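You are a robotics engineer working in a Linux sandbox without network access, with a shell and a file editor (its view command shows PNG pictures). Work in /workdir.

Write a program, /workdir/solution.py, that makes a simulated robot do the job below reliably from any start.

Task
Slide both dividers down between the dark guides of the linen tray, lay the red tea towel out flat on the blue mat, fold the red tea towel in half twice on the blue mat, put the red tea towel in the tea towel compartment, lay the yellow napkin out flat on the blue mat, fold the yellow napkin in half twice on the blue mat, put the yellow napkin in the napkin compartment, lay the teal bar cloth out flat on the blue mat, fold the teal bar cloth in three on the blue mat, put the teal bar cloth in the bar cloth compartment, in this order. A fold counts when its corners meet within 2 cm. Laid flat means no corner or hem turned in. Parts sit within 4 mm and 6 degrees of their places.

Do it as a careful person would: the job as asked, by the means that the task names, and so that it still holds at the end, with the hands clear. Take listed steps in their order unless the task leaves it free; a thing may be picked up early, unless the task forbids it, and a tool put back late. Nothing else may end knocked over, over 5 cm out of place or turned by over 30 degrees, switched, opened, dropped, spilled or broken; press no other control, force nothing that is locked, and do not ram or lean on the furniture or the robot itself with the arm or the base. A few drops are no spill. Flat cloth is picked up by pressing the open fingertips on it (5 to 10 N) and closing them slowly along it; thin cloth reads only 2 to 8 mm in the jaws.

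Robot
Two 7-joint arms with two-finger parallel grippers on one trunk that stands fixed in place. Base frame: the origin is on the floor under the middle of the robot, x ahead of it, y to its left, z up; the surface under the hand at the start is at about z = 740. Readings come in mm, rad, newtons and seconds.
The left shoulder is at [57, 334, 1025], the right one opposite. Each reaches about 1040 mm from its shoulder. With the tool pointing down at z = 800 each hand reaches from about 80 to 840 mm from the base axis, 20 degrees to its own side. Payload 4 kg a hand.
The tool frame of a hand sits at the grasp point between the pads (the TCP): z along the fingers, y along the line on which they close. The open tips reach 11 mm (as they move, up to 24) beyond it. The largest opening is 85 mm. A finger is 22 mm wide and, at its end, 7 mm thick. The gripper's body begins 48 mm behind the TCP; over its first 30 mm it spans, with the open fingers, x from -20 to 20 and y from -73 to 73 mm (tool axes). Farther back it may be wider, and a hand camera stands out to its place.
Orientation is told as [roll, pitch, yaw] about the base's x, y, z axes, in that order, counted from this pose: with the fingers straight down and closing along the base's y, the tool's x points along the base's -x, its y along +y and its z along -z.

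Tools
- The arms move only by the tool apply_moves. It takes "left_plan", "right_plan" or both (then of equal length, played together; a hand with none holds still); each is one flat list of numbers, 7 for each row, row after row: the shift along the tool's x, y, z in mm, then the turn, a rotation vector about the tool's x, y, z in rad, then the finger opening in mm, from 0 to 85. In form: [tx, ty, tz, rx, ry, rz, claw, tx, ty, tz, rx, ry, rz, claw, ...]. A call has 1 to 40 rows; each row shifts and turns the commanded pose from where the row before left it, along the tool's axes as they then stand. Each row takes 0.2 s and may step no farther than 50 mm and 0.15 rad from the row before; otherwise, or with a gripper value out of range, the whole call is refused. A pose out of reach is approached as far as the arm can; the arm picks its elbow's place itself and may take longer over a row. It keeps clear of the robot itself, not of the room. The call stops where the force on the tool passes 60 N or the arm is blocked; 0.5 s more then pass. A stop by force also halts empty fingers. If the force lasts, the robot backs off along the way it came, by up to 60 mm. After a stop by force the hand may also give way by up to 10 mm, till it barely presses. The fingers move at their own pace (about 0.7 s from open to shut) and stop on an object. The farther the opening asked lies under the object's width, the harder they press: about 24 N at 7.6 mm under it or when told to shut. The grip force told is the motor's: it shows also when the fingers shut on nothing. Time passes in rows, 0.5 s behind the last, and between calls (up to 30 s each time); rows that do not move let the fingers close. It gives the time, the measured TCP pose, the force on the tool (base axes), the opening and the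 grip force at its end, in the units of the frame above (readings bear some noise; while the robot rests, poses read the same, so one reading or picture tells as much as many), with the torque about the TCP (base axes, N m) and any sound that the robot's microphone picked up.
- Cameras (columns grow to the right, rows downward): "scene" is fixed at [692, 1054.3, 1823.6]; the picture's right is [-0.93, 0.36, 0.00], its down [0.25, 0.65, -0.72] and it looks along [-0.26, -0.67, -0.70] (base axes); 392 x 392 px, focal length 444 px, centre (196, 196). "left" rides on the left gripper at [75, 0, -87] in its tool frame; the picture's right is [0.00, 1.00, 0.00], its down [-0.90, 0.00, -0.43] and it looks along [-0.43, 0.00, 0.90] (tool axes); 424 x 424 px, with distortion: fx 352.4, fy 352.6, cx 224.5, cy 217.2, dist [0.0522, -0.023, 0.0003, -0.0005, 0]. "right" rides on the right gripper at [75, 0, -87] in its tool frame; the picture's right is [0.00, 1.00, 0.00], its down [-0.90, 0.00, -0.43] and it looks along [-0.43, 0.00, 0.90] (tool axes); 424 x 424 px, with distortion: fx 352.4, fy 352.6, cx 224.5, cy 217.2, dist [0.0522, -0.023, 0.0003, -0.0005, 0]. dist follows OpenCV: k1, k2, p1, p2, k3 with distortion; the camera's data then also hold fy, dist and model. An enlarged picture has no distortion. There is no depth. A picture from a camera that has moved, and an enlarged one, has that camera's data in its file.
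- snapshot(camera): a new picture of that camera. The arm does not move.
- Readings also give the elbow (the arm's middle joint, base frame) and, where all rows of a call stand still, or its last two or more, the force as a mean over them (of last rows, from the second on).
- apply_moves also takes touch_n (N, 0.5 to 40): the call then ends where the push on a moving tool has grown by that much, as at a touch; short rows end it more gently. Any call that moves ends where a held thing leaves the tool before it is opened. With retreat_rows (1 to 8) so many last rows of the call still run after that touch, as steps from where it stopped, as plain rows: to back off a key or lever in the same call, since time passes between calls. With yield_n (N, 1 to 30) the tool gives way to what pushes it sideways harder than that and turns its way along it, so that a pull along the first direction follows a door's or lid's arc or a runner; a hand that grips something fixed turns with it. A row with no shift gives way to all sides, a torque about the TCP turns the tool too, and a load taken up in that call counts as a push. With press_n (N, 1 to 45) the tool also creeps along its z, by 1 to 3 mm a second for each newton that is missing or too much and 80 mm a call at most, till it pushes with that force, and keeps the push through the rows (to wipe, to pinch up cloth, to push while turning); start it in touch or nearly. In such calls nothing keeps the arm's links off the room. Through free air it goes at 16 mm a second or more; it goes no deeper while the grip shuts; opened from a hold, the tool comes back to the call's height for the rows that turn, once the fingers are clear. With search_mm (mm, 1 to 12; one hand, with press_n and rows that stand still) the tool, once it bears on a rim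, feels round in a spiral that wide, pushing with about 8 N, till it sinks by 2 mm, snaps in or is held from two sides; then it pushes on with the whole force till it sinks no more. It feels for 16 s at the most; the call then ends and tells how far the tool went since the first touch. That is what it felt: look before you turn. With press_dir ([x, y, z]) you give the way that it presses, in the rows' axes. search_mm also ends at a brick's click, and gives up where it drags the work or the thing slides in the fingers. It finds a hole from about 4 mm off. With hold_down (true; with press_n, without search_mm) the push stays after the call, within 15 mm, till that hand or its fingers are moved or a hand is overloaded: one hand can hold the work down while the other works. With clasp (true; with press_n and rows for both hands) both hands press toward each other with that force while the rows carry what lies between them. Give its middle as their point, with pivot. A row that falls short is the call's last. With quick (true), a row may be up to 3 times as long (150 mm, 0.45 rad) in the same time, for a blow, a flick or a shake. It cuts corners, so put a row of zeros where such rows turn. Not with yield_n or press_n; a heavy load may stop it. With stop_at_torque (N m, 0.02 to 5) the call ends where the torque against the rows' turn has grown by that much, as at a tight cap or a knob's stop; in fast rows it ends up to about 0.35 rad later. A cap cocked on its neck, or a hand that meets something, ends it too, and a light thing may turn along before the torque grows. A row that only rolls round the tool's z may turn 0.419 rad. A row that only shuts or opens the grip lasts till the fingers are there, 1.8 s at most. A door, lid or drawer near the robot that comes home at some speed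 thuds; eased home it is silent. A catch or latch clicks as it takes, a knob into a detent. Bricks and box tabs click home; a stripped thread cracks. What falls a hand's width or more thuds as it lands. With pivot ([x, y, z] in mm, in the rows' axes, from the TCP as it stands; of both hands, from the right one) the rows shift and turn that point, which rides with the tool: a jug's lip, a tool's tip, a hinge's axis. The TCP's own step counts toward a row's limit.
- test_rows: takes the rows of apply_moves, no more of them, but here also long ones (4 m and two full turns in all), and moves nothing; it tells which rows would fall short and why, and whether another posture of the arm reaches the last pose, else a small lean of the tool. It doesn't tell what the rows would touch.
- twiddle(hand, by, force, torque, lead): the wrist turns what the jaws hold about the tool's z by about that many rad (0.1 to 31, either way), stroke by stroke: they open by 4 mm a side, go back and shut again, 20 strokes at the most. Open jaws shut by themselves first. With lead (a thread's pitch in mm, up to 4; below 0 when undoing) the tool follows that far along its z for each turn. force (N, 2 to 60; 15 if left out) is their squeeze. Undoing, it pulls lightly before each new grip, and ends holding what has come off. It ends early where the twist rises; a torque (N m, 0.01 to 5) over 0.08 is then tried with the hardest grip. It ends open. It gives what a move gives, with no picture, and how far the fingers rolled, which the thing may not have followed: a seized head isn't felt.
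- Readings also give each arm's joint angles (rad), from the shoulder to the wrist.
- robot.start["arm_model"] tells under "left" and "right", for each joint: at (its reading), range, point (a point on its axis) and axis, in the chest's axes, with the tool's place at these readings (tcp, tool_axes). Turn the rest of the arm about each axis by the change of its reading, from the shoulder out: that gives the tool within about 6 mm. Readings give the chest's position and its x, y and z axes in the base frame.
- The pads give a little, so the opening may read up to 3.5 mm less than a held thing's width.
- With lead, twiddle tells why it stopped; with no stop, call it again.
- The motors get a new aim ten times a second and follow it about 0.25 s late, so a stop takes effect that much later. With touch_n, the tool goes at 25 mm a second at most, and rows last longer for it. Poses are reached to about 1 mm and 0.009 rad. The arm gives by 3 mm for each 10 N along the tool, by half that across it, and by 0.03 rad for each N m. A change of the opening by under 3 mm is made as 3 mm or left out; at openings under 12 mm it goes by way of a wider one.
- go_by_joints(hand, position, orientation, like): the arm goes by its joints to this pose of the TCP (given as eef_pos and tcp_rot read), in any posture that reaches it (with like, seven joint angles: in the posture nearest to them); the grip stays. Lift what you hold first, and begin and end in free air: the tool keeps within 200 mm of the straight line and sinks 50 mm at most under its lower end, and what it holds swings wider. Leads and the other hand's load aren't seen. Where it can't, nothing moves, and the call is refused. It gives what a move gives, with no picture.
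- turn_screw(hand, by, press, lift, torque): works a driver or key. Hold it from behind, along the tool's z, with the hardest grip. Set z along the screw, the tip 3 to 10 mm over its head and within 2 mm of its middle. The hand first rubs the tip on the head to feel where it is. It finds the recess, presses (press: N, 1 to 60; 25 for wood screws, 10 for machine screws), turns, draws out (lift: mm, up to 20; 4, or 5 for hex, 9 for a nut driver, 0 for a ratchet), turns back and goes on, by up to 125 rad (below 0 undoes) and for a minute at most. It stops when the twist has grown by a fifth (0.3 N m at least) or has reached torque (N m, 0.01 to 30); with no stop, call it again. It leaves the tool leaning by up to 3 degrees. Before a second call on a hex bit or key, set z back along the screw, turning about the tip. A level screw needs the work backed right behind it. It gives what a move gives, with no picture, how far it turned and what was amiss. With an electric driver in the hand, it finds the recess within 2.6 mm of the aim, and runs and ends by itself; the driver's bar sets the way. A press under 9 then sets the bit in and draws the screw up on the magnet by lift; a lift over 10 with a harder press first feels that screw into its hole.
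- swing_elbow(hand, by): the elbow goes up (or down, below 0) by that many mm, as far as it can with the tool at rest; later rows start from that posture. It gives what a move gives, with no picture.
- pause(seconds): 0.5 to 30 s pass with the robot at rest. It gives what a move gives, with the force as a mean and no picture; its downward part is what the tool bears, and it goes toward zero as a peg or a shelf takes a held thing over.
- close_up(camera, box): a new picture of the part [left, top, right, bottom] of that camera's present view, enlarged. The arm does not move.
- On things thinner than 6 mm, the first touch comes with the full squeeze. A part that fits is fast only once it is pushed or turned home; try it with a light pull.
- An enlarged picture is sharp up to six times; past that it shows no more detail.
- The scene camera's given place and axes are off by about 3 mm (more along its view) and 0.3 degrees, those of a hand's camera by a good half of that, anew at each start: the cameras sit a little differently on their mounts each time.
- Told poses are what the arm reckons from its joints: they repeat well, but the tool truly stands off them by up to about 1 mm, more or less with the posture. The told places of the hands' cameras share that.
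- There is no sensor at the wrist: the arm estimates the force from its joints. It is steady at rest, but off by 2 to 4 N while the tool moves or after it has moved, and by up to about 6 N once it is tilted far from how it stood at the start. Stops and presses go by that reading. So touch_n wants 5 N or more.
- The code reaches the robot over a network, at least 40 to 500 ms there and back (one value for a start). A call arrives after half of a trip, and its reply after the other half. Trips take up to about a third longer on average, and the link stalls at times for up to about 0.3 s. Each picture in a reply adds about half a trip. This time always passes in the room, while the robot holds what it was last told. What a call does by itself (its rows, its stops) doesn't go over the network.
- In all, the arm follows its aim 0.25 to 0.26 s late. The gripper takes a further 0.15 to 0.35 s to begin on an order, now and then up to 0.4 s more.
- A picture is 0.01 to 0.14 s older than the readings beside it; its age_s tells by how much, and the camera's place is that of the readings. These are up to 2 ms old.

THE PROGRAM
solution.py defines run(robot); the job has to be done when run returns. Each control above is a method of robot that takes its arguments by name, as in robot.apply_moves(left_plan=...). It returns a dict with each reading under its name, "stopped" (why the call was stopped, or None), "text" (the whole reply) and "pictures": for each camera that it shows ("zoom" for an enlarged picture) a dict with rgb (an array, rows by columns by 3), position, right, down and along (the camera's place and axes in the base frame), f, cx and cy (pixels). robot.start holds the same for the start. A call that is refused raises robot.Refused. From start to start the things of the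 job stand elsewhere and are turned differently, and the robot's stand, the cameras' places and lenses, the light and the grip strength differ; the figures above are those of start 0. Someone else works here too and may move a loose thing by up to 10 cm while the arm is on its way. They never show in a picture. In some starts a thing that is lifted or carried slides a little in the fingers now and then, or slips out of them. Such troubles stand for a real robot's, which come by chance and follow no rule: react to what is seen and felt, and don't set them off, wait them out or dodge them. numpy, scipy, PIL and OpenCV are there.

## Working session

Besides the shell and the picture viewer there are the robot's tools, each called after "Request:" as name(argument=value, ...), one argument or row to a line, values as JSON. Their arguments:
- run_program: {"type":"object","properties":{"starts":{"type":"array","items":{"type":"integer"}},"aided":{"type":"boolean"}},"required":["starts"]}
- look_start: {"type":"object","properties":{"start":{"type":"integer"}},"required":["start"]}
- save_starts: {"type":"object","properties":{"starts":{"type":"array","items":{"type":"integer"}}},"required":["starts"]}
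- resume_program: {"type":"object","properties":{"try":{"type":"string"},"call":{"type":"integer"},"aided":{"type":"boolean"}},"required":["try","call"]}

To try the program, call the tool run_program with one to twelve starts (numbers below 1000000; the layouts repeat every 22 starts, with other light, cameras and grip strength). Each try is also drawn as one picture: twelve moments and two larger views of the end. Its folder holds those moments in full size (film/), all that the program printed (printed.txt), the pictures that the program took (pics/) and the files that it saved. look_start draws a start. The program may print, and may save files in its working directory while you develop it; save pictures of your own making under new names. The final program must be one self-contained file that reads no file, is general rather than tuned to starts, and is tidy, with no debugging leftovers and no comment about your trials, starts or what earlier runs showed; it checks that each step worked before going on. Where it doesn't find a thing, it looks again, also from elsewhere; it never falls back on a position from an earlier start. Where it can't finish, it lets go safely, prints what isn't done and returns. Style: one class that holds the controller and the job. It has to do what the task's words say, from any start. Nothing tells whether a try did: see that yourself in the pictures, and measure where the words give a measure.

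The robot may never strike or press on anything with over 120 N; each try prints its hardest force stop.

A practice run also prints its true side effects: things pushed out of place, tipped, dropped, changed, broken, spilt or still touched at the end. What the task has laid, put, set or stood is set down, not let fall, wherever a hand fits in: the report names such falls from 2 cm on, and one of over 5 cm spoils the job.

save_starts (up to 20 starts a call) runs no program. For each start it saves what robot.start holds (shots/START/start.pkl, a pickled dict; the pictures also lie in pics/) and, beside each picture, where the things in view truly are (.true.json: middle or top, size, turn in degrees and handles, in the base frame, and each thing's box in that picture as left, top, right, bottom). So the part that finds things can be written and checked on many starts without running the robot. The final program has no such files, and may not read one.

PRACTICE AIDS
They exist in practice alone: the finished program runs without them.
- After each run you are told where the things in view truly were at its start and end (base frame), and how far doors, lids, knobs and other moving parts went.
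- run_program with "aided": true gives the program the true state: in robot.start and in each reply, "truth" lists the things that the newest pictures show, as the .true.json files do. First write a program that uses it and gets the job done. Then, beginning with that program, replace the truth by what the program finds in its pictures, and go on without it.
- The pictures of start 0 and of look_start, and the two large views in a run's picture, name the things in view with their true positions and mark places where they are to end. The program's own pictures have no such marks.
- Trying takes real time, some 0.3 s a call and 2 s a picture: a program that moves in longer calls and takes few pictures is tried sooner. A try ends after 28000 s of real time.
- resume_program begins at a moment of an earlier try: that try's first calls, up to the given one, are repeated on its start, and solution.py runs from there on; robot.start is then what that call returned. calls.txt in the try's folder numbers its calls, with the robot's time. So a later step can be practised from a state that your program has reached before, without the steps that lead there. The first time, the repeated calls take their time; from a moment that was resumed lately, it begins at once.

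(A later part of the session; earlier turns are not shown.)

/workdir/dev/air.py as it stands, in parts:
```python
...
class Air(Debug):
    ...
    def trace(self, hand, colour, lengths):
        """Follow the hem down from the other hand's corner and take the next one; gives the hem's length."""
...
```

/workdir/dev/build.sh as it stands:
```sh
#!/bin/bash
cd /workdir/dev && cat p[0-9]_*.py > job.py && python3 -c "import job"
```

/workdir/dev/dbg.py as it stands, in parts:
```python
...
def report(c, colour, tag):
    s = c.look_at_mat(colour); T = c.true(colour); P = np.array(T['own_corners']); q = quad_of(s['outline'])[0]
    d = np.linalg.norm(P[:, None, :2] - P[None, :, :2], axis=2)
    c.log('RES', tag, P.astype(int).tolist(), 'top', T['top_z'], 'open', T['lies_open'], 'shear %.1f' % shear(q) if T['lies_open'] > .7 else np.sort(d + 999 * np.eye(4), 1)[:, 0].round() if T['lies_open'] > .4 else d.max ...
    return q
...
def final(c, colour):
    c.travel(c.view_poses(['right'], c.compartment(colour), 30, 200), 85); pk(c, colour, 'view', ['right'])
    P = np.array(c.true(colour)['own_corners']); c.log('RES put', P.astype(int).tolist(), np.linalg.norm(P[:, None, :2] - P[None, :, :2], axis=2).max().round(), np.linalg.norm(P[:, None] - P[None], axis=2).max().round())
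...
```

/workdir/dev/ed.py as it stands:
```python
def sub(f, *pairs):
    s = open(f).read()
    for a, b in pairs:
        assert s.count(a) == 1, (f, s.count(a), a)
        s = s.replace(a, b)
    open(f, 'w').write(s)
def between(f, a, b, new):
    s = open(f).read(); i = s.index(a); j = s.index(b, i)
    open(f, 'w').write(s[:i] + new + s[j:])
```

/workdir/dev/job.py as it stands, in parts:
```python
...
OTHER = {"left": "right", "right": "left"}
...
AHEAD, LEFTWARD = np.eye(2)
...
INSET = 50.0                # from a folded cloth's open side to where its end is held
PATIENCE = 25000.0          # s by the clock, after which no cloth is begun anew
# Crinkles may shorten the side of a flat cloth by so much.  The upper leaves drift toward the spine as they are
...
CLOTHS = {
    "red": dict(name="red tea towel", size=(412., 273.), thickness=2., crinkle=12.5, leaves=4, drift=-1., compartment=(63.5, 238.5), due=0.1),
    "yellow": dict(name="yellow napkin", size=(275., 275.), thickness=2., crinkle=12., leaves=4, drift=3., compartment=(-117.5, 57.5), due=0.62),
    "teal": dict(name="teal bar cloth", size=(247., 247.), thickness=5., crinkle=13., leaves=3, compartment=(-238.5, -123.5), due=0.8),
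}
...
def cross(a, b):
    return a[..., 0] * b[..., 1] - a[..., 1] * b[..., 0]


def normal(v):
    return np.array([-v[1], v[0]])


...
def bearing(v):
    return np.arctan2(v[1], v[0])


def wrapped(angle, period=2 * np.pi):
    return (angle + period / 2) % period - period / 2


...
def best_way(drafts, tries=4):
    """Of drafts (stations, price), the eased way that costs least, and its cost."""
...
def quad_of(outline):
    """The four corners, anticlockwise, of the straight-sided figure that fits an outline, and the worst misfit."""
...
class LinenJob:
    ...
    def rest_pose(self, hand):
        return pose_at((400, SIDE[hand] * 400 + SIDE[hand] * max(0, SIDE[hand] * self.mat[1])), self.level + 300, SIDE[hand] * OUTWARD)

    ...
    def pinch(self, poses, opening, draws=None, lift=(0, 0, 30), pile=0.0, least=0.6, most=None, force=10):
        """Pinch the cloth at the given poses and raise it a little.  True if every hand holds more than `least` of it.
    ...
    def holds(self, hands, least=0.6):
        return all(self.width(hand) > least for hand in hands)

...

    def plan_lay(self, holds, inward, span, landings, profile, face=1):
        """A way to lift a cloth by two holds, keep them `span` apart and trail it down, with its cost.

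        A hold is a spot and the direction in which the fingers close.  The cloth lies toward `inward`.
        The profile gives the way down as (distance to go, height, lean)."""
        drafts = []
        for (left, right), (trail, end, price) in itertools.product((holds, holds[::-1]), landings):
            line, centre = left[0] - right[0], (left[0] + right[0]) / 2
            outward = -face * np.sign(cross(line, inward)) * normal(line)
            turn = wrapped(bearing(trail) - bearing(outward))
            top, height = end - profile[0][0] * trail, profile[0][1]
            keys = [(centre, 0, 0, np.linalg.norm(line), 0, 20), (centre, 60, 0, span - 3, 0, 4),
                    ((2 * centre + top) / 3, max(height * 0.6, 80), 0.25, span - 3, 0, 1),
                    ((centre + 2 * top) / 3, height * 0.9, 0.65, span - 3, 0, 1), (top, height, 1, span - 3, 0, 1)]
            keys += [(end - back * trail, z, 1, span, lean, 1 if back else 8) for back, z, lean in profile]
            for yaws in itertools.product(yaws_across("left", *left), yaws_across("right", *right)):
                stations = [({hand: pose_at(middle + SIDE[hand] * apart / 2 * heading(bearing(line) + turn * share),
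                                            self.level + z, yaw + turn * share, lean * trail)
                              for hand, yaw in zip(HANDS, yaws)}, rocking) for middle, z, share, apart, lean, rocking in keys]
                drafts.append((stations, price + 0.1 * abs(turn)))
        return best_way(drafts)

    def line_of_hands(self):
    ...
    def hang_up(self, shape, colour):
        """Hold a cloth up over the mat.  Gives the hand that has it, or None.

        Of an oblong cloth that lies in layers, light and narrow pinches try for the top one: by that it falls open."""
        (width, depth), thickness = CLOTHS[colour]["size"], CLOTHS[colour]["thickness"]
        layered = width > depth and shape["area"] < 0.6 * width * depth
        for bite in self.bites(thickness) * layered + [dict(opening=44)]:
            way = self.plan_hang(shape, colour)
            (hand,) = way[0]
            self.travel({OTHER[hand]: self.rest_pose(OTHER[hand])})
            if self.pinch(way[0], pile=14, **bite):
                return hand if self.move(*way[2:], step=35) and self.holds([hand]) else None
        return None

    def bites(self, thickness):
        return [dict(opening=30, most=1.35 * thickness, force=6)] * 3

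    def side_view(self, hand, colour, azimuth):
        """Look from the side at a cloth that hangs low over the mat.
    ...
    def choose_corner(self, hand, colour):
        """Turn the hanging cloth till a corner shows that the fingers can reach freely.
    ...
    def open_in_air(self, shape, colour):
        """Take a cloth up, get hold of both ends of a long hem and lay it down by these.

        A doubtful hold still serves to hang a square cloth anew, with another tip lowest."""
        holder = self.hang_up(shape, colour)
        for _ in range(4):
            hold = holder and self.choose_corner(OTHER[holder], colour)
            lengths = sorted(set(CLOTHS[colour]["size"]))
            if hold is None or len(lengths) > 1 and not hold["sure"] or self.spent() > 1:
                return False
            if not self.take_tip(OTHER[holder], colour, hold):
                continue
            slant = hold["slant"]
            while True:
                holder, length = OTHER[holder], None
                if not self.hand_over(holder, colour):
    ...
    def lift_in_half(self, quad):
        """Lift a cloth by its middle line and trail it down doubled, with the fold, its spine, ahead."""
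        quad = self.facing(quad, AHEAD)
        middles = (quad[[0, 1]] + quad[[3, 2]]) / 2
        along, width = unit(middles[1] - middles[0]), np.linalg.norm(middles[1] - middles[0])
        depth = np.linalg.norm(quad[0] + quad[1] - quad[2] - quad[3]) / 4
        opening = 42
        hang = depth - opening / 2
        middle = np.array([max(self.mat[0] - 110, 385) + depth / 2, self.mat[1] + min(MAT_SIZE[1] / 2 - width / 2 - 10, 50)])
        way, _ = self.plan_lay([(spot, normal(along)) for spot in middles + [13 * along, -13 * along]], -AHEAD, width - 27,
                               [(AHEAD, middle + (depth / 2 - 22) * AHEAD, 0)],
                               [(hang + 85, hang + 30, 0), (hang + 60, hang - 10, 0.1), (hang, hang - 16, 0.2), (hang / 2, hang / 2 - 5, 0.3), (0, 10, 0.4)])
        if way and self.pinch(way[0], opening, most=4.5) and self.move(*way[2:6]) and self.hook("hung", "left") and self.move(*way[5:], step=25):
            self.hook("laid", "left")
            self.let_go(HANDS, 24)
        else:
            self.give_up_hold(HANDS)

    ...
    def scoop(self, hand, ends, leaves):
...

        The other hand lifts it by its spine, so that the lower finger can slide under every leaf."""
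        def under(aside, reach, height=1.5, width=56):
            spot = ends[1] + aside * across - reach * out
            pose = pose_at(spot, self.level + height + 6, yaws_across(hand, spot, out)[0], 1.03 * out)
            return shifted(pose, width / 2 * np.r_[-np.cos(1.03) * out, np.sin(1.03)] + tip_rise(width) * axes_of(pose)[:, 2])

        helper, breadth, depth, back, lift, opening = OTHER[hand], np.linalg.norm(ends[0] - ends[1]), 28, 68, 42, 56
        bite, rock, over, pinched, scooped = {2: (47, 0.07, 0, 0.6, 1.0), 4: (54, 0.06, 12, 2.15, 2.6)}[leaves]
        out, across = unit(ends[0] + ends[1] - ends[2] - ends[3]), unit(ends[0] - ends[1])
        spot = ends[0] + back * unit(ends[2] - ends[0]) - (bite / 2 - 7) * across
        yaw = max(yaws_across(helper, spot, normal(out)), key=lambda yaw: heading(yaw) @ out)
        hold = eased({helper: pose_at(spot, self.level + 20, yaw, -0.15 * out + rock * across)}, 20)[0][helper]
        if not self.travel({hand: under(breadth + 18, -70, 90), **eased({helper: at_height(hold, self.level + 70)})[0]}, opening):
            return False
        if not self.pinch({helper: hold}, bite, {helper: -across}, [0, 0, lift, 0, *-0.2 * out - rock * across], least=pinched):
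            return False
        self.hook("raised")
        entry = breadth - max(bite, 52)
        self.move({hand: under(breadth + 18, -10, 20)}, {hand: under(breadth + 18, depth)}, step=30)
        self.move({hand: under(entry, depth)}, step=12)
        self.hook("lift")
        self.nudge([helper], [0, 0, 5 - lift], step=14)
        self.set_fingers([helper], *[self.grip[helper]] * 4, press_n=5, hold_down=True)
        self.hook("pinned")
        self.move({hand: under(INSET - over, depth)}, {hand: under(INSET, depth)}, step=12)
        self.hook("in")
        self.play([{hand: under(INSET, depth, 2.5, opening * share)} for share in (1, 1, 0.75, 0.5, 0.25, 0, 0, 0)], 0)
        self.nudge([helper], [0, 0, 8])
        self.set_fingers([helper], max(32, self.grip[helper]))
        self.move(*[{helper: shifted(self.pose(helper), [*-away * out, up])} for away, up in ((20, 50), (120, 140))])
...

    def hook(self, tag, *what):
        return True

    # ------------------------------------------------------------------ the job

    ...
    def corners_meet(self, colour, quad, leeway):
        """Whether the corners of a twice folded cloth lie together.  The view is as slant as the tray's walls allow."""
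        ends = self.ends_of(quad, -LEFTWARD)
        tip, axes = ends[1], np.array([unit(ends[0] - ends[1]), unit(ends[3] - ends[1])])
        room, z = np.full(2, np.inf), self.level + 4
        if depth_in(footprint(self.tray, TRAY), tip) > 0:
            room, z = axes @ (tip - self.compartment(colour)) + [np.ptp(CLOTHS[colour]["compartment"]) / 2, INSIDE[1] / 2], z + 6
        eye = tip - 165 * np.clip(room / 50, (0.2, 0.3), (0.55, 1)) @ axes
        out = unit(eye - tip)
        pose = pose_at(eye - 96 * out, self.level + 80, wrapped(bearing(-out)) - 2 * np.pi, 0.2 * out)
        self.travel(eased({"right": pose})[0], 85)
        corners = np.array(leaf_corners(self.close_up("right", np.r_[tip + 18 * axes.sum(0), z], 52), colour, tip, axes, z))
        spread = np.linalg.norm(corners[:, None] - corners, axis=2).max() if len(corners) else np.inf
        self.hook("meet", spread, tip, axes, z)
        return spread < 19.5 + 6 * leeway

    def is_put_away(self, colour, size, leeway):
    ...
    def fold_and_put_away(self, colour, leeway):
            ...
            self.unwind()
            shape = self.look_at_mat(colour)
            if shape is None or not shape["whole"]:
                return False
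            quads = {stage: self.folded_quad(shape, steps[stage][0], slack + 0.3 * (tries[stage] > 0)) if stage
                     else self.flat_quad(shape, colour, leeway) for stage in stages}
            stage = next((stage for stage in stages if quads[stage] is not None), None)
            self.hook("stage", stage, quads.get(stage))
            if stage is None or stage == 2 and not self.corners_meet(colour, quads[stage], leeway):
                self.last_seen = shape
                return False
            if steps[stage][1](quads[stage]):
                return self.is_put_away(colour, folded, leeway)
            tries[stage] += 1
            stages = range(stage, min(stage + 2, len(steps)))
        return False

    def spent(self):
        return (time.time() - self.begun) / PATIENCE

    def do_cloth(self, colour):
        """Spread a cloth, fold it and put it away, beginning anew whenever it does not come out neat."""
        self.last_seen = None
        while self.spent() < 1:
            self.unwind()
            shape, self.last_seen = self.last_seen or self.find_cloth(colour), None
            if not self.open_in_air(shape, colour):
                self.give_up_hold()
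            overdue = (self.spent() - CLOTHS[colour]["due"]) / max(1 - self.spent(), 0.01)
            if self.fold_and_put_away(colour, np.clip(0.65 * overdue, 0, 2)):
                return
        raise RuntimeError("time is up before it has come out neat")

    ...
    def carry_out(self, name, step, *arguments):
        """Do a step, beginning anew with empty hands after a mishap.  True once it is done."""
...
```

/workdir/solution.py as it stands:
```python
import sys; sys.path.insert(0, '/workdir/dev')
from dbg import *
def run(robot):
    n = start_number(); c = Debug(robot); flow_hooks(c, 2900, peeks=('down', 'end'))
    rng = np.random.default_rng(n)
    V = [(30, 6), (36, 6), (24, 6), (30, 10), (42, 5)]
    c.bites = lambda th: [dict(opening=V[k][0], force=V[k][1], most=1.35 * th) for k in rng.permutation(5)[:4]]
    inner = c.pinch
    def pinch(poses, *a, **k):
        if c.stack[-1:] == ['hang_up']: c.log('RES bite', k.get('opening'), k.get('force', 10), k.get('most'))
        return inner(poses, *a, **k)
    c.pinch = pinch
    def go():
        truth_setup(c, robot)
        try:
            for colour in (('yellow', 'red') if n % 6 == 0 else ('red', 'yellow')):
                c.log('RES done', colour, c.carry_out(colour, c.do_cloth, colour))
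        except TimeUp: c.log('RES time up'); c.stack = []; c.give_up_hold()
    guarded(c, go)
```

```bash
cd /workdir/dev; cp job.py /tmp/job_old.py; cat > /tmp/e2.py <<'E'
import sys; sys.path.insert(0, '/workdir/dev')
from ed import *
sub('p4_cloth.py',
 ('''        layered = width > depth and shape["area"] < 0.6 * width * depth
        for bite in self.bites(thickness) * layered + [dict(opening=44)]:
''', '''        light = (32, 38, 28) if width > depth and shape["area"] < 0.6 * width * depth else ()
        for opening, most, force in [(opening, 1.35 * thickness, 6) for opening in light] + [(44, None, 10)]:
'''),
 ('''            if self.pinch(way[0], pile=14, **bite):
''', '''            if self.pinch(way[0], opening, pile=14, most=most, force=force):
                self.report(colour, f"is taken up, {self.width(hand):.1f} mm thick in a bite of {opening} mm")
'''),
 ('''
    def bites(self, thickness):
        return [dict(opening=30, most=1.35 * thickness, force=6)] * 3
''', ''),
 ('''            hold = holder and self.choose_corner(OTHER[holder], colour)
''', '''            hold = self.choose_corner(OTHER[holder], colour) if holder and self.spent() < 1 else None
'''),
 ('''    def plan_lay(self, holds, inward, span, landings, profile, face=1):
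        """A way to lift a cloth by two holds, keep them `span` apart and trail it down, with its cost.

        A hold is a spot and the direction in which the fingers close.  The cloth lies toward `inward`.
        The profile gives the way down as (distance to go, height, lean)."""
        drafts = []
        for (left, right), (trail, end, price) in itertools.product((holds, holds[::-1]), landings):
            line, centre = left[0] - right[0], (left[0] + right[0]) / 2
            outward = -face * np.sign(cross(line, inward)) * normal(line)
            turn = wrapped(bearing(trail) - bearing(outward))
            top, height = end - profile[0][0] * trail, profile[0][1]
''', '''    def plan_lay(self, holds, span, end, profile):
        """A way to lift a cloth by two holds, keep them `span` apart and trail it down ahead to an end; None without one.

        A hold is a spot and the direction in which the fingers close.
        The profile gives the way down as (distance to go, height, lean)."""
        drafts = []
        for left, right in (holds, holds[::-1]):
            line, centre = left[0] - right[0], (left[0] + right[0]) / 2
            turn = -bearing(np.sign(cross(line, AHEAD)) * normal(line))
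            top, height = end - profile[0][0] * AHEAD, profile[0][1]
'''),
 ('''(end - back * trail, z, 1, span, lean''', '''(end - back * AHEAD, z, 1, span, lean'''),
 ('''yaw + turn * share, lean * trail)''', '''yaw + turn * share, lean * AHEAD)'''),
 ('''                drafts.append((stations, price + 0.1 * abs(turn)))
        return best_way(drafts)
''', '''                drafts.append((stations, 0.1 * abs(turn)))
        return best_way(drafts)[0]
'''))
sub('p5_fold.py',
 ('''{2: (47, 0.07''', '''{2: (45, 0.07'''),
 ('''[0, 0, 5 - lift], step=14)''', '''[0, 0, 5 - lift], step=14, touch_n=15)'''),
 ('''        way, _ = self.plan_lay([(spot, normal(along)) for spot in middles + [13 * along, -13 * along]], -AHEAD, width - 27,
                               [(AHEAD, middle + (depth / 2 - 22) * AHEAD, 0)],
                               [(hang + 85, hang + 30, 0), (hang + 60, hang - 10, 0.1), (hang, hang - 16, 0.2), (hang / 2, hang / 2 - 5, 0.3), (0, 10, 0.4)])
''', '''        holds = [(spot, normal(along)) for spot in middles + [13 * along, -13 * along]]
        profile = [(hang + 85, hang + 30, 0), (hang + 60, hang - 10, 0.1), (hang, hang - 16, 0.2), (hang / 2, hang / 2 - 5, 0.3), (0, 10, 0.4)]
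        way = self.plan_lay(holds, width - 27, middle + (depth / 2 - 22) * AHEAD, profile)
'''))
sub('p6_flow.py',
 ('''        return spread < 19.5 + 6 * leeway
''', '''        self.report(colour, f"has its corners {spread:.0f} mm apart")
        return spread < 19.5 + 6 * leeway
'''),
 ('''            if stage is None or stage == 2 and''', '''            self.report(colour, "does not lie neat" if stage is None else ("lies flat", "is folded once", "is folded twice")[stage])
            if stage is None or stage == 2 and'''),
 ('''    def spent(self):
''', '''    def report(self, colour, state):
        print(f"{self.reading['time_s']:.0f} s: the {CLOTHS[colour]['name']} {state}.")

    def spent(self):
        """The share of the patience that is spent."""
'''),
 ('''np.clip(0.65 * overdue, 0, 2)):
                return
''', '''np.clip(0.65 * overdue, 0, 2)):
                return self.report(colour, "lies in its compartment")
'''))
E
python3 /tmp/e2.py && ./build.sh; cat > final.py <<'E'
"""Build the single-file solution from job.py: final.py PATIENCE"""
import re, sys
s = open('/workdir/dev/job.py').read()
s = s.replace(' and self.hook("hung", "left")', '')
s = s.replace('    def hook(self, tag, *what):\n        return True\n\n', '')
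s = re.sub(r'\n *self\.hook\(.*\)(?=\n)', '', s)
assert 'hook' not in s
s = s.replace('PATIENCE = 25000.0          #', ('PATIENCE = %.1f' % float(sys.argv[1])).ljust(28) + '#')
open('/workdir/solution.py', 'w').write(s)
E
python3 final.py 5600; cd /workdir; python3 -m pyflakes solution.py 2>&1 | head; python3 - <<'E'
import re, ast
s = open('/workdir/solution.py').read(); t = ast.parse(s)
names = [n.name for n in ast.walk(t) if isinstance(n, ast.FunctionDef)] + [x.id for n in t.body if isinstance(n, ast.Assign) for x in ast.walk(n.targets[0]) if isinstance(x, ast.Name)]
print('unused:', [n for n in names if len(re.findall(r'\b' + n + r'\b', s)) < 2]); print(len(s.split('\n')), 'lines; longest', max(map(len, s.split('\n'))))
E
cat > /tmp/t10.py <<'E'
import sys, importlib.util, numpy as np, pickle, glob
sys.path.insert(0, '/workdir/dev')
def load(p, n):
    sp = importlib.util.spec_from_file_location(n, p); m = importlib.util.module_from_spec(sp); sp.loader.exec_module(m); return m
new, old = load('/workdir/solution.py', 'new'), load('/tmp/job_old.py', 'old')
def fake(m, w):
    class R: start = {}
    class F(m.LinenJob):
        def pose(s, h): return s.P[h].copy()
        def width(s, h): return max(s.grip[h], w)
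        def force(s, h): return np.zeros(3)
        def play(s, path, grips=None, **o):
            for k, poses in enumerate(path):
                for h, p in poses.items():
                    s.P[h] = p; s.trace.append(p)
                    if grips is not None: s.grip[h] = np.broadcast_to(grips, len(path))[k]
            return True
    c = F(R()); c.mat = np.array([440., 10]); c.tray = np.r_[c.mat + [85, -420], 764, 0, 0, 0]; c.P = {h: c.rest_pose(h) for h in m.HANDS}
    c.reading = dict(stopped=None, text='', time_s=1.0); c.trace = []; return c
looks = [pickle.load(open(f, 'rb')) for f in sorted(glob.glob('/workdir/runs/078_start17[0-7]/look*.pkl'))]
flat = [d for d in looks if d['truth']['lies_open'] > .96 and d['colour'] != 'teal'][:4]
for d in flat:
    q = new.quad_of(d['shape']['outline'])[0]; a, b = fake(new, 2.), fake(old, 2.); a.mat = b.mat = d['mat']; a.lift_in_half(q); b.lift_in_half(q)
    print(d['colour'], len(a.trace), np.abs(np.array(a.trace) - b.trace).max())
red = [d for d in looks if d['colour'] == 'red' and d['truth']['lies_open'] < .3][:2] + [d for d in flat if d['colour'] == 'red'][:1]
for d in red:
    for w in (2., 5.5, 0.):
        c = fake(new, w); c.mat = d['mat']; print(type(d['shape']['area']), d['shape']['area'], w, c.hang_up(d['shape'], 'red'), len(c.trace))
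c = fake(new, 2.); c.begun -= 1e5; print(c.open_in_air(red[0]['shape'], 'red'))
c = fake(new, 0.); print(c.open_in_air(red[0]['shape'], 'red'))
# whole fold flow with recorded shapes
for run, colour in (('078_start171', 'red'), ('078_start171', 'yellow'), ('078_start171', 'teal')):
    L = [d for d in (pickle.load(open(f, 'rb')) for f in sorted(glob.glob(f'/workdir/runs/{run}/look*.pkl'))) if d['colour'] == colour]
    c = fake(new, 3.); c.mat = L[0]['mat']; c.tray[:2] = c.mat + [85, -420]; shapes = [d['shape'] for d in L]
    def look(colour): c.cur = shapes.pop(0); return c.cur
    c.look_at_mat = look; c.unwind = lambda: None; c.tray_has_moved = lambda: False; c.picture = lambda cam: None; c.shape_in = lambda *a: c.cur
    c.close_up = lambda *a: None; new.leaf_corners = lambda *a: [np.zeros(2), np.ones(2) * 7]; c.quad_in_tray = lambda *a: new.quad_of(c.cur['outline'])[0]
    c.find_cloth = lambda colour: shapes[0]; c.open_in_air = lambda *a: True
    print(c.carry_out(colour, c.do_cloth, colour))
E
python3 /tmp/t10.py
```

```text
python3.13: No module named pyflakes
unused: ['__init__']
1891 lines; longest 165
yellow 102 5.684341886080802e-14
red 98 1.1368683772161603e-13
red 102 8.881784197001252e-16
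yellow 100 0.0
1 s: the red tea towel is taken up, 2.0 mm thick in a bite of 32 mm.
<class 'numpy.int64'> 27627 2.0 left 125
1 s: the red tea towel is taken up, 5.5 mm thick in a bite of 44 mm.
<class 'numpy.int64'> 27627 5.5 left 256
<class 'numpy.int64'> 27627 0.0 None 286
1 s: the red tea towel is taken up, 2.0 mm thick in a bite of 32 mm.
<class 'numpy.int64'> 27879 2.0 left 92
1 s: the red tea towel is taken up, 5.5 mm thick in a bite of 44 mm.
<class 'numpy.int64'> 27879 5.5 left 220
<class 'numpy.int64'> 27879 0.0 None 250
1 s: the red tea towel is taken up, 2.0 mm thick in a bite of 44 mm.
<class 'numpy.int64'> 111007 2.0 left 95
1 s: the red tea towel is taken up, 5.5 mm thick in a bite of 44 mm.
<class 'numpy.int64'> 111007 5.5 left 95
<class 'numpy.int64'> 111007 0.0 None 131
1 s: the red tea towel is taken up, 2.0 mm thick in a bite of 32 mm.
False
False
1 s: the red tea towel lies flat.
1 s: the red tea towel is folded once.
1 s: the red tea towel is folded twice.
1 s: the red tea towel has its corners 10 mm apart.
1 s: the red tea towel is folded twice.
1 s: the red tea towel has its corners 10 mm apart.
1 s: the red tea towel has its corners 10 mm apart.
1 s: the red tea towel lies in its compartment.
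True
1 s: the yellow napkin lies flat.
1 s: the yellow napkin is folded once.
1 s: the yellow napkin is folded twice.
1 s: the yellow napkin has its corners 10 mm apart.
1 s: the yellow napkin has its corners 10 mm apart.
1 s: the yellow napkin lies in its compartment.
True
1 s: the teal bar cloth lies flat.
1 s: the teal bar cloth is folded once.
1 s: the teal bar cloth lies in its compartment.
True
```

```bash
cd /workdir; python3 dev/final.py 5700; python3 -c "import solution; print(solution.PATIENCE)"; grep -n "open(\|import \|hook" solution.py; cp solution.py dev/final_080.py
```

```text
5700.0
7:import itertools
8:import time
10:import cv2
11:import numpy as np
12:from scipy import ndimage, optimize
13:from scipy.spatial.transform import Rotation
```

Request:
run_program(
  starts=[203,204,205,206,207,208,209,210,211,212,213,214],
  aided=false,
)

```text
start 203: the program ran to its end; ended at 2387 s after 1075 calls; force stops 0; side effects: none; picture: runs/080_start203/film.png
truly, at the start (base frame, mm): bamboo divider middle [714.0, -142.0, 766.0], turned -99.0 degrees; bamboo divider middle [763.0, -150.0, 766.0], turned -99.0 degrees; red tea towel middle [634.0, 351.0, 758.0], its own corners [[725.0, 367.0, 741.0], [753.0, 306.0, 741.0], [673.0, 256.0, 741.0], [524.0, 395.0, 741.0]], 24% lying open; blue mat top [440.0, -90.0, 742.0], turned -90.0 degrees; tea towel compartment top [676.0, -510.0, 748.0], turned -90.0 degrees; yellow napkin middle [363.0, 344.0, 756.0], its own corners [[308.0, 414.0, 741.0], [327.0, 292.0, 743.0], [379.0, 293.0, 763.0], [418.0, 431.0, 741.0]], 30% lying open; napkin compartment top [495.0, -510.0, 748.0], turned -90.0 degrees; teal bar cloth middle [735.0, 51.0, 767.0], its own corners [[800.0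, 75.0, 743.0], [723.0, 1.0, 744.0], [797.0, 62.0, 783.0], [684.0, 157.0, 743.0]], 27% lying open; bar cloth compartment top [344.0, -510.0, 748.0], turned -90.0 degrees; bamboo linen tray middle [525.0, -510.0, 764.0], turned -90.0 degrees; divider rest middle [739.0, -146.0, 750.0], turned -99.0 degrees
truly, at the end (base frame, mm): bamboo divider middle [585.0, -512.0, 768.0], turned -90.0 degrees; bamboo divider middle [404.0, -509.0, 768.0], turned -90.0 degrees; red tea towel middle [673.0, -503.0, 755.0], its own corners [[608.0, -595.0, 749.0], [607.0, -586.0, 749.0], [609.0, -601.0, 751.0], [612.0, -603.0, 749.0]], 24% lying open; blue mat top [440.0, -90.0, 742.0], turned -90.0 degrees; tea towel compartment top [676.0, -510.0, 748.0], turned -90.0 degrees; yellow napkin middle [363.0, 344.0, 756.0], its own corners [[308.0, 414.0, 741.0], [327.0, 292.0, 743.0], [379.0, 293.0, 763.0], [418.0, 431.0, 741.0]], 30% lying open; napkin compartment top [495.0, -510.0, 748.0], turned -90.0 degrees; teal bar cloth middle [731.0, 44.0, 763.0], its own corners [[800.0, 74.0, 743.0], [724.0, -5.0, 743.0], [787.0, 48.0, 786.0], [675.0, 157.0, 743.0]], 30% lying open; bar cloth compartment top [344.0, -510.0, 748.0], turned -90.0 degrees; bamboo linen tray middle [525.0, -510.0, 764.0], turned -90.0 degrees
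251 s: the red tea towel is taken up, 2.4 mm thick in a bite of 32 mm.
328 s: the red tea towel does not lie neat.
349 s: the red tea towel is taken up, 2.7 mm thick in a bite of 32 mm.
519 s: the red tea towel lies flat.
541 s: the red tea towel is folded once.
585 s: the red tea towel is folded twice.
588 s: the red tea towel has its corners 12 mm apart.
607 s: the red tea towel is folded twice.
609 s: the red tea towel has its corners 14 mm apart.
668 s: the red tea towel has its corners 21 mm apart.
684 s: the red tea towel is taken up, 1.9 mm thick in a bite of 32 mm.
909 s: the red tea towel does not lie neat.
930 s: the red tea towel is taken up, 2.4 mm thick in a bite of 44 mm.
1245 s: the red tea towel does not lie neat.
1270 s: the red tea towel is taken up, 1.9 mm thick in a bite of 32 mm.
1490 s: the red tea towel lies flat.
1509 s: the red tea towel is folded once.
1555 s: the red tea towel is folded twice.
1558 s: the red tea towel has its corners 33 mm apart.
1574 s: the red tea towel is taken up, 1.9 mm thick in a bite of 32 mm.
1775 s: the red tea towel lies flat.
1796 s: the red tea towel is folded once.
1842 s: the red tea towel is folded twice.
1845 s: the red tea towel has its corners 8 mm apart.
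1865 s: the red tea towel is folded twice.
1867 s: the red tea towel has its corners 9 mm apart.
1927 s: the red tea towel has its corners 49 mm apart.
1990 s: the red tea towel is taken up, 2.4 mm thick in a bite of 28 mm.
2216 s: the red tea towel lies flat.
2243 s: the red tea towel is folded once.
2287 s: the red tea towel is folded twice.
2291 s: the red tea towel has its corners 3 mm apart.
2311 s: the red tea towel is folded twice.
2313 s: the red tea towel has its corners 3 mm apart.
2371 s: the red tea towel has its corners 5 mm apart.
2371 s: the red tea towel lies in its compartment.
Trouble in folding and putting away the yellow napkin: time is up before it has come out neat.
Not done: folding and putting away the yellow napkin; folding and putting away the teal bar cloth.

start 204: the program ran to its end; ended at 2509 s after 1076 calls; force stops 1, the hardest at 60 N; side effects: none; picture: runs/080_start204/film.png
truly, at the start (base frame, mm): bamboo divider middle [695.0, 100.0, 766.0], turned -95.0 degrees; bamboo divider middle [745.0, 96.0, 766.0], turned -95.0 degrees; red tea towel middle [673.0, 631.0, 757.0], its own corners [[758.0, 675.0, 741.0], [795.0, 627.0, 741.0], [730.0, 548.0, 741.0], [534.0, 645.0, 741.0]], 26% lying open; blue mat top [440.0, 210.0, 742.0], turned -90.0 degrees; tea towel compartment top [676.0, -210.0, 748.0], turned -90.0 degrees; yellow napkin middle [354.0, 641.0, 756.0], its own corners [[326.0, 733.0, 741.0], [307.0, 609.0, 742.0], [456.0, 544.0, 741.0], [391.0, 754.0, 743.0]], 37% lying open; napkin compartment top [495.0, -210.0, 748.0], turned -90.0 degrees; teal bar cloth middle [753.0, 364.0, 764.0], its own corners [[821.0, 358.0, 744.0], [734.0, 313.0, 745.0], [816.0, 349.0, 772.0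], [729.0, 476.0, 743.0]], 26% lying open; bar cloth compartment top [344.0, -210.0, 748.0], turned -90.0 degrees; bamboo linen tray middle [525.0, -210.0, 764.0], turned -90.0 degrees; divider rest middle [720.0, 98.0, 750.0], turned -95.0 degrees
truly, at the end (base frame, mm): bamboo divider middle [586.0, -208.0, 768.0], turned -90.0 degrees; bamboo divider middle [405.0, -209.0, 768.0], turned -90.0 degrees; red tea towel middle [675.0, -206.0, 755.0], its own corners [[607.0, -297.0, 750.0], [608.0, -295.0, 749.0], [619.0, -309.0, 758.0], [628.0, -309.0, 750.0]], 25% lying open; blue mat top [440.0, 210.0, 742.0], turned -90.0 degrees; tea towel compartment top [676.0, -210.0, 748.0], turned -90.0 degrees; yellow napkin middle [354.0, 641.0, 756.0], its own corners [[326.0, 733.0, 741.0], [307.0, 609.0, 742.0], [456.0, 544.0, 741.0], [391.0, 754.0, 743.0]], 37% lying open; napkin compartment top [495.0, -210.0, 748.0], turned -90.0 degrees; teal bar cloth middle [753.0, 364.0, 764.0], its own corners [[821.0, 358.0, 744.0], [734.0, 313.0, 745.0], [816.0, 349.0, 772.0], [729.0, 476.0, 743.0]], 26% lying open; bar cloth compartment top [344.0, -210.0, 748.0], turned -90.0 degrees; bamboo linen tray middle [525.0, -210.0, 764.0], turned -90.0 degrees
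153 s: the red tea towel is taken up, 2.0 mm thick in a bite of 32 mm.
220 s: the red tea towel does not lie neat.
289 s: the red tea towel is taken up, 4.7 mm thick in a bite of 44 mm.
514 s: the red tea towel lies flat.
556 s: the red tea towel does not lie neat.
577 s: the red tea towel is taken up, 2.0 mm thick in a bite of 44 mm.
897 s: the red tea towel lies flat.
946 s: the red tea towel is folded once.
990 s: the red tea towel is folded twice.
994 s: the red tea towel has its corners 20 mm apart.
1013 s: the red tea towel is folded twice.
1015 s: the red tea towel has its corners 21 mm apart.
1073 s: the red tea towel has its corners 30 mm apart.
1188 s: the red tea towel is taken up, 4.3 mm thick in a bite of 44 mm.
1261 s: the red tea towel does not lie neat.
1278 s: the red tea towel is taken up, 2.7 mm thick in a bite of 32 mm.
1468 s: the red tea towel lies flat.
1510 s: the red tea towel does not lie neat.
1533 s: the red tea towel is taken up, 2.7 mm thick in a bite of 44 mm.
2045 s: the red tea towel does not lie neat.
2067 s: the red tea towel is taken up, 2.0 mm thick in a bite of 44 mm.
2334 s: the red tea towel lies flat.
2367 s: the red tea towel is folded once.
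2411 s: the red tea towel is folded twice.
2413 s: the red tea towel has its corners 0 mm apart.
2432 s: the red tea towel is folded twice.
2435 s: the red tea towel has its corners 0 mm apart.
2494 s: the red tea towel has its corners 15 mm apart.
2494 s: the red tea towel lies in its compartment.
Trouble in folding and putting away the yellow napkin: time is up before it has come out neat.
Not done: folding and putting away the yellow napkin; folding and putting away the teal bar cloth.

start 205: the program ran to its end; ended at 1285 s after 589 calls; force stops 0; side effects: none; picture: runs/080_start205/film.png
truly, at the start (base frame, mm): bamboo divider middle [719.0, -91.0, 766.0], turned -89.0 degrees; bamboo divider middle [769.0, -90.0, 766.0], turned -89.0 degrees; red tea towel middle [657.0, 391.0, 756.0], its own corners [[744.0, 446.0, 741.0], [776.0, 400.0, 747.0], [711.0, 297.0, 741.0], [520.0, 414.0, 741.0]], 26% lying open; blue mat top [490.0, -40.0, 742.0], turned -90.0 degrees; tea towel compartment top [726.0, -460.0, 748.0], turned -90.0 degrees; yellow napkin middle [386.0, 358.0, 754.0], its own corners [[361.0, 448.0, 741.0], [349.0, 323.0, 742.0], [443.0, 237.0, 741.0], [426.0, 473.0, 741.0]], 37% lying open; napkin compartment top [545.0, -460.0, 748.0], turned -90.0 degrees; teal bar cloth middle [806.0, 103.0, 762.0], its own corners [[868.0, 118.0, 743.0], [797.0, 29.0, 744.0], [870.0, 92.0, 747.0], [753.0, 225.0, 744.0]], 26% lying open; bar cloth compartment top [394.0, -460.0, 748.0], turned -90.0 degrees; bamboo linen tray middle [575.0, -460.0, 764.0], turned -90.0 degrees
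truly, at the end (base frame, mm): bamboo divider middle [636.0, -461.0, 768.0], turned -90.0 degrees; bamboo divider middle [454.0, -457.0, 768.0], turned -90.0 degrees; red tea towel middle [726.0, -446.0, 753.0], its own corners [[651.0, -540.0, 753.0], [652.0, -526.0, 756.0], [639.0, -525.0, 758.0], [641.0, -527.0, 758.0]], 26% lying open; blue mat top [490.0, -40.0, 742.0], turned -90.0 degrees; tea towel compartment top [726.0, -459.0, 748.0], turned -90.0 degrees; yellow napkin middle [548.0, -407.0, 755.0], its own corners [[494.0, -482.0, 749.0], [482.0, -453.0, 756.0], [487.0, -476.0, 749.0], [489.0, -467.0, 754.0]], 24% lying open; napkin compartment top [545.0, -459.0, 748.0], turned -90.0 degrees; teal bar cloth middle [393.0, -462.0, 760.0], its own corners [[435.0, -339.0, 751.0], [421.0, -580.0, 751.0], [359.0, -584.0, 772.0], [356.0, -348.0, 774.0]], 34% lying open; bar cloth compartment top [394.0, -459.0, 748.0], turned -90.0 degrees; bamboo linen tray middle [575.0, -459.0, 764.0], turned -90.0 degrees
187 s: the red tea towel is taken up, 2.4 mm thick in a bite of 32 mm.
260 s: the red tea towel does not lie neat.
284 s: the red tea towel is taken up, 2.7 mm thick in a bite of 32 mm.
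625 s: the red tea towel lies flat.
651 s: the red tea towel is folded once.
698 s: the red tea towel is folded twice.
701 s: the red tea towel has its corners 15 mm apart.
722 s: the red tea towel is folded twice.
726 s: the red tea towel has its corners 15 mm apart.
790 s: the red tea towel has its corners 16 mm apart.
790 s: the red tea towel lies in its compartment.
811 s: the yellow napkin is taken up, 3.1 mm thick in a bite of 44 mm.
942 s: the yellow napkin lies flat.
964 s: the yellow napkin is folded once.
1012 s: the yellow napkin is folded twice.
1015 s: the yellow napkin has its corners 13 mm apart.
1078 s: the yellow napkin has its corners 17 mm apart.
1078 s: the yellow napkin lies in its compartment.
1099 s: the teal bar cloth is taken up, 10.9 mm thick in a bite of 44 mm.
1226 s: the teal bar cloth lies flat.
1245 s: the teal bar cloth is folded once.
1283 s: the teal bar cloth lies in its compartment.
The dividers are in, and the three cloths lie folded in their compartments.

start 206: the program ran to its end; ended at 2372 s after 1076 calls; force stops 0; side effects: none; picture: runs/080_start206/film.png
truly, at the start (base frame, mm): bamboo divider middle [677.0, -122.0, 766.0], turned -85.0 degrees; bamboo divider middle [727.0, -117.0, 766.0], turned -85.0 degrees; red tea towel middle [688.0, 349.0, 758.0], its own corners [[763.0, 408.0, 741.0], [805.0, 365.0, 745.0], [734.0, 302.0, 754.0], [554.0, 365.0, 741.0]], 25% lying open; blue mat top [440.0, -40.0, 742.0], turned -90.0 degrees; tea towel compartment top [676.0, -460.0, 748.0], turned -90.0 degrees; yellow napkin middle [404.0, 351.0, 757.0], its own corners [[381.0, 439.0, 741.0], [351.0, 309.0, 742.0], [431.0, 243.0, 742.0], [447.0, 455.0, 742.0]], 33% lying open; napkin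 compartment top [495.0, -460.0, 748.0], turned -90.0 degrees; teal bar cloth middle [732.0, 127.0, 763.0], its own corners [[790.0, 148.0, 743.0], [723.0, 70.0, 743.0], [797.0, 123.0, 754.0], [692.0, 239.0, 746.0]], 26% lying open; bar cloth compartment top [344.0, -460.0, 748.0], turned -90.0 degrees; bamboo linen tray middle [525.0, -460.0, 764.0], turned -90.0 degrees; divider rest middle [702.0, -120.0, 750.0], turned -85.0 degrees
truly, at the end (base frame, mm): bamboo divider middle [585.0, -461.0, 768.0], turned -90.0 degrees; bamboo divider middle [405.0, -461.0, 768.0], turned -90.0 degrees; red tea towel middle [678.0, -455.0, 756.0], its own corners [[617.0, -539.0, 763.0], [617.0, -547.0, 761.0], [622.0, -562.0, 760.0], [624.0, -555.0, 754.0]], 25% lying open; blue mat top [440.0, -40.0, 742.0], turned -90.0 degrees; tea towel compartment top [676.0, -460.0, 748.0], turned -90.0 degrees; yellow napkin middle [497.0, -405.0, 756.0], its own corners [[436.0, -480.0, 761.0], [437.0, -472.0, 759.0], [460.0, -472.0, 749.0], [520.0, -399.0, 764.0]], 23% lying open; napkin compartment top [495.0, -460.0, 748.0], turned -90.0 degrees; teal bar cloth middle [423.0, -93.0, 757.0], its own corners [[459.0, -29.0, 746.0], [483.0, -142.0, 755.0], [528.0, -46.0, 745.0], [396.0, -83.0, 744.0]], 34% lying open; bar cloth compartment top [344.0, -460.0, 748.0], turned -90.0 degrees; bamboo linen tray middle [525.0, -460.0, 764.0], turned -90.0 degrees
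225 s: the red tea towel is taken up, 2.5 mm thick in a bite of 32 mm.
301 s: the red tea towel does not lie neat.
390 s: the red tea towel is taken up, 3.2 mm thick in a bite of 44 mm.
716 s: the red tea towel does not lie neat.
742 s: the red tea towel is taken up, 2.1 mm thick in a bite of 44 mm.
829 s: the red tea towel does not lie neat.
915 s: the red tea towel is taken up, 3.6 mm thick in a bite of 44 mm.
995 s: the red tea towel does not lie neat.
1020 s: the red tea towel is taken up, 2.1 mm thick in a bite of 32 mm.
1166 s: the red tea towel does not lie neat.
1188 s: the red tea towel is taken up, 2.5 mm thick in a bite of 32 mm.
1281 s: the red tea towel does not lie neat.
1371 s: the red tea towel is taken up, 1.5 mm thick in a bite of 44 mm.
1456 s: the red tea towel does not lie neat.
1478 s: the red tea towel is taken up, 2.5 mm thick in a bite of 32 mm.
1730 s: the red tea towel lies flat.
1753 s: the red tea towel is folded once.
1803 s: the red tea towel is folded twice.
1807 s: the red tea towel has its corners 19 mm apart.
1830 s: the red tea towel is folded twice.
1833 s: the red tea towel has its corners 19 mm apart.
1897 s: the red tea towel has its corners 27 mm apart.
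1897 s: the red tea towel lies in its compartment.
1915 s: the yellow napkin is taken up, 3.6 mm thick in a bite of 44 mm.
2072 s: the yellow napkin lies flat.
2098 s: the yellow napkin is folded once.
2148 s: the yellow napkin is folded twice.
2151 s: the yellow napkin has its corners 3 mm apart.
2216 s: the yellow napkin has its corners 4 mm apart.
2216 s: the yellow napkin lies in its compartment.
2238 s: the teal bar cloth is taken up, 8.0 mm thick in a bite of 44 mm.
2354 s: the teal bar cloth does not lie neat.
Trouble in folding and putting away the teal bar cloth: time is up before it has come out neat.
Not done: folding and putting away the teal bar cloth.

start 207: the program ran to its end; ended at 2143 s after 1041 calls; force stops 0; side effects: none; picture: runs/080_start207/film.png
truly, at the start (base frame, mm): bamboo divider middle [666.0, -57.0, 766.0], turned -90.0 degrees; bamboo divider middle [716.0, -57.0, 766.0], turned -90.0 degrees; red tea towel middle [699.0, 417.0, 757.0], its own corners [[768.0, 482.0, 741.0], [818.0, 433.0, 756.0], [770.0, 338.0, 741.0], [577.0, 389.0, 747.0]], 23% lying open; blue mat top [440.0, 10.0, 742.0], turned -90.0 degrees; tea towel compartment top [676.0, -410.0, 748.0], turned -90.0 degrees; yellow napkin middle [418.0, 394.0, 755.0], its own corners [[352.0, 459.0, 741.0], [391.0, 345.0, 742.0], [505.0, 291.0, 741.0], [457.0, 522.0, 741.0]], 38% lying open; napkin compartment top [495.0, -410.0, 748.0], turned -90.0 degrees; teal bar cloth middle [738.0, 157.0, 761.0], its own corners [[797.0, 169.0, 753.0], [738.0, 81.0, 747.0], [804.0, 145.0, 747.0], [666.0, 253.0, 744.0]], 26% lying open; bar cloth compartment top [344.0, -410.0, 748.0], turned -90.0 degrees; divider rest middle [691.0, -57.0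, 750.0], turned -90.0 degrees
truly, at the end (base frame, mm): bamboo divider middle [586.0, -411.0, 768.0], turned -90.0 degrees; bamboo divider middle [404.0, -411.0, 768.0], turned -90.0 degrees; red tea towel middle [674.0, -398.0, 753.0], its own corners [[602.0, -492.0, 754.0], [605.0, -494.0, 752.0], [612.0, -504.0, 750.0], [616.0, -499.0, 749.0]], 26% lying open; blue mat top [440.0, 10.0, 742.0], turned -90.0 degrees; tea towel compartment top [676.0, -410.0, 748.0], turned -90.0 degrees; yellow napkin middle [496.0, -347.0, 755.0], its own corners [[416.0, -400.0, 749.0], [428.0, -396.0, 751.0], [431.0, -402.0, 749.0], [425.0, -400.0, 749.0]], 24% lying open; napkin compartment top [495.0, -410.0, 748.0], turned -90.0 degrees; teal bar cloth middle [345.0, -412.0, 762.0], its own corners [[398.0, -523.0, 759.0], [393.0, -292.0, 751.0], [308.0, -291.0, 757.0], [305.0, -531.0, 751.0]], 35% lying open; bar cloth compartment top [344.0, -410.0, 748.0], turned -90.0 degrees; bamboo linen tray middle [525.0, -410.0, 764.0], turned -90.0 degrees
272 s: the red tea towel is taken up, 6.0 mm thick in a bite of 44 mm.
335 s: the red tea towel does not lie neat.
386 s: the red tea towel is taken up, 2.1 mm thick in a bite of 28 mm.
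600 s: the red tea towel lies flat.
624 s: the red tea towel is folded once.
668 s: the red tea towel is folded twice.
670 s: the red tea towel has its corners 13 mm apart.
690 s: the red tea towel is folded twice.
693 s: the red tea towel has its corners 13 mm apart.
751 s: the red tea towel has its corners 25 mm apart.
770 s: the red tea towel is taken up, 2.3 mm thick in a bite of 32 mm.
980 s: the red tea towel lies flat.
1008 s: the red tea towel is folded once.
1054 s: the red tea towel is folded twice.
1057 s: the red tea towel has its corners 6 mm apart.
1077 s: the red tea towel is folded twice.
1079 s: the red tea towel has its corners 8 mm apart.
1137 s: the red tea towel has its corners 18 mm apart.
1137 s: the red tea towel lies in its compartment.
1154 s: the yellow napkin is taken up, 1.6 mm thick in a bite of 44 mm.
1274 s: the yellow napkin lies flat.
1316 s: the yellow napkin is folded once.
1361 s: the yellow napkin is folded twice.
1364 s: the yellow napkin has its corners 18 mm apart.
1404 s: the yellow napkin is folded twice.
1406 s: the yellow napkin has its corners 2 mm apart.
1463 s: the yellow napkin has its corners 46 mm apart.
1483 s: the yellow napkin is taken up, 2.8 mm thick in a bite of 44 mm.
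1605 s: the yellow napkin lies flat.
1631 s: the yellow napkin is folded once.
1673 s: the yellow napkin is folded twice.
1675 s: the yellow napkin has its corners 31 mm apart.
1693 s: the yellow napkin is taken up, 8.5 mm thick in a bite of 44 mm.
1785 s: the yellow napkin lies flat.
1813 s: the yellow napkin is folded once.
1855 s: the yellow napkin is folded twice.
1858 s: the yellow napkin has its corners 13 mm apart.
1915 s: the yellow napkin has its corners 0 mm apart.
1915 s: the yellow napkin lies in its compartment.
1932 s: the teal bar cloth is taken up, 8.5 mm thick in a bite of 44 mm.
2087 s: the teal bar cloth lies flat.
2106 s: the teal bar cloth is folded once.
2142 s: the teal bar cloth lies in its compartment.
The dividers are in, and the three cloths lie folded in their compartments.

start 208: the program ran to its end; ended at 2331 s after 1009 calls; force stops 0; side effects: none; picture: runs/080_start208/film.png
truly, at the start (base frame, mm): bamboo divider middle [738.0, -247.0, 766.0], turned -92.0 degrees; bamboo divider middle [788.0, -248.0, 766.0], turned -92.0 degrees; red tea towel middle [638.0, 249.0, 757.0], its own corners [[732.0, 296.0, 741.0], [762.0, 239.0, 745.0], [671.0, 126.0, 741.0], [484.0, 271.0, 745.0]], 26% lying open; blue mat top [490.0, -140.0, 742.0], turned -90.0 degrees; tea towel compartment top [726.0, -560.0, 748.0], turned -90.0 degrees; yellow napkin middle [391.0, 241.0, 755.0], its own corners [[360.0, 334.0, 741.0], [354.0, 203.0, 741.0], [439.0, 118.0, 741.0], [437.0, 353.0, 741.0]], 36% lying open; napkin compartment top [545.0, -560.0, 748.0], turned -90.0 degrees; teal bar cloth middle [782.0, 27.0, 763.0], its own corners [[840.0, 48.0, 743.0], [773.0, -30.0, 743.0], [847.0, 23.0, 754.0], [742.0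, 139.0, 746.0]], 26% lying open; bar cloth compartment top [394.0, -560.0, 748.0], turned -90.0 degrees; divider rest middle [763.0, -247.0, 750.0], turned -92.0 degrees; bamboo linen tray middle [575.0, -560.0, 764.0], turned -90.0 degrees
truly, at the end (base frame, mm): bamboo divider middle [635.0, -561.0, 768.0], turned -90.0 degrees; bamboo divider middle [454.0, -558.0, 768.0], turned -90.0 degrees; red tea towel middle [731.0, -549.0, 755.0], its own corners [[659.0, -646.0, 755.0], [653.0, -633.0, 760.0], [660.0, -643.0, 749.0], [657.0, -637.0, 749.0]], 25% lying open; blue mat top [490.0, -140.0, 742.0], turned -90.0 degrees; tea towel compartment top [726.0, -560.0, 748.0], turned -90.0 degrees; yellow napkin middle [542.0, -503.0, 752.0], its own corners [[474.0, -571.0, 749.0], [472.0, -565.0, 755.0], [478.0, -561.0, 754.0], [476.0, -564.0, 749.0]], 25% lying open; napkin compartment top [545.0, -559.0, 748.0], turned -90.0 degrees; teal bar cloth middle [782.0, 27.0, 763.0], its own corners [[840.0, 48.0, 743.0], [773.0, -30.0, 743.0], [847.0, 23.0, 754.0], [742.0, 139.0, 746.0]], 26% lying open; bar cloth compartment top [394.0, -559.0, 748.0], turned -90.0 degrees; bamboo linen tray middle [575.0, -559.0, 764.0], turned -90.0 degrees
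295 s: the red tea towel is taken up, 2.5 mm thick in a bite of 28 mm.
675 s: the red tea towel does not lie neat.
696 s: the red tea towel is taken up, 2.2 mm thick in a bite of 44 mm.
996 s: the red tea towel does not lie neat.
1087 s: the red tea towel is taken up, 2.9 mm thick in a bite of 44 mm.
1173 s: the red tea towel does not lie neat.
1191 s: the red tea towel is taken up, 2.5 mm thick in a bite of 32 mm.
1269 s: the red tea towel does not lie neat.
1355 s: the red tea towel is taken up, 3.2 mm thick in a bite of 44 mm.
1689 s: the red tea towel lies flat.
1716 s: the red tea towel is folded once.
1762 s: the red tea towel is folded twice.
1766 s: the red tea towel has its corners 12 mm apart.
1788 s: the red tea towel is folded twice.
1791 s: the red tea towel has its corners 11 mm apart.
1857 s: the red tea towel has its corners 20 mm apart.
1857 s: the red tea towel lies in its compartment.
1886 s: the yellow napkin is taken up, 2.2 mm thick in a bite of 44 mm.
2154 s: the yellow napkin lies flat.
2180 s: the yellow napkin is folded once.
2248 s: the yellow napkin is folded twice.
2252 s: the yellow napkin has its corners 13 mm apart.
2315 s: the yellow napkin has its corners 13 mm apart.
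2315 s: the yellow napkin lies in its compartment.
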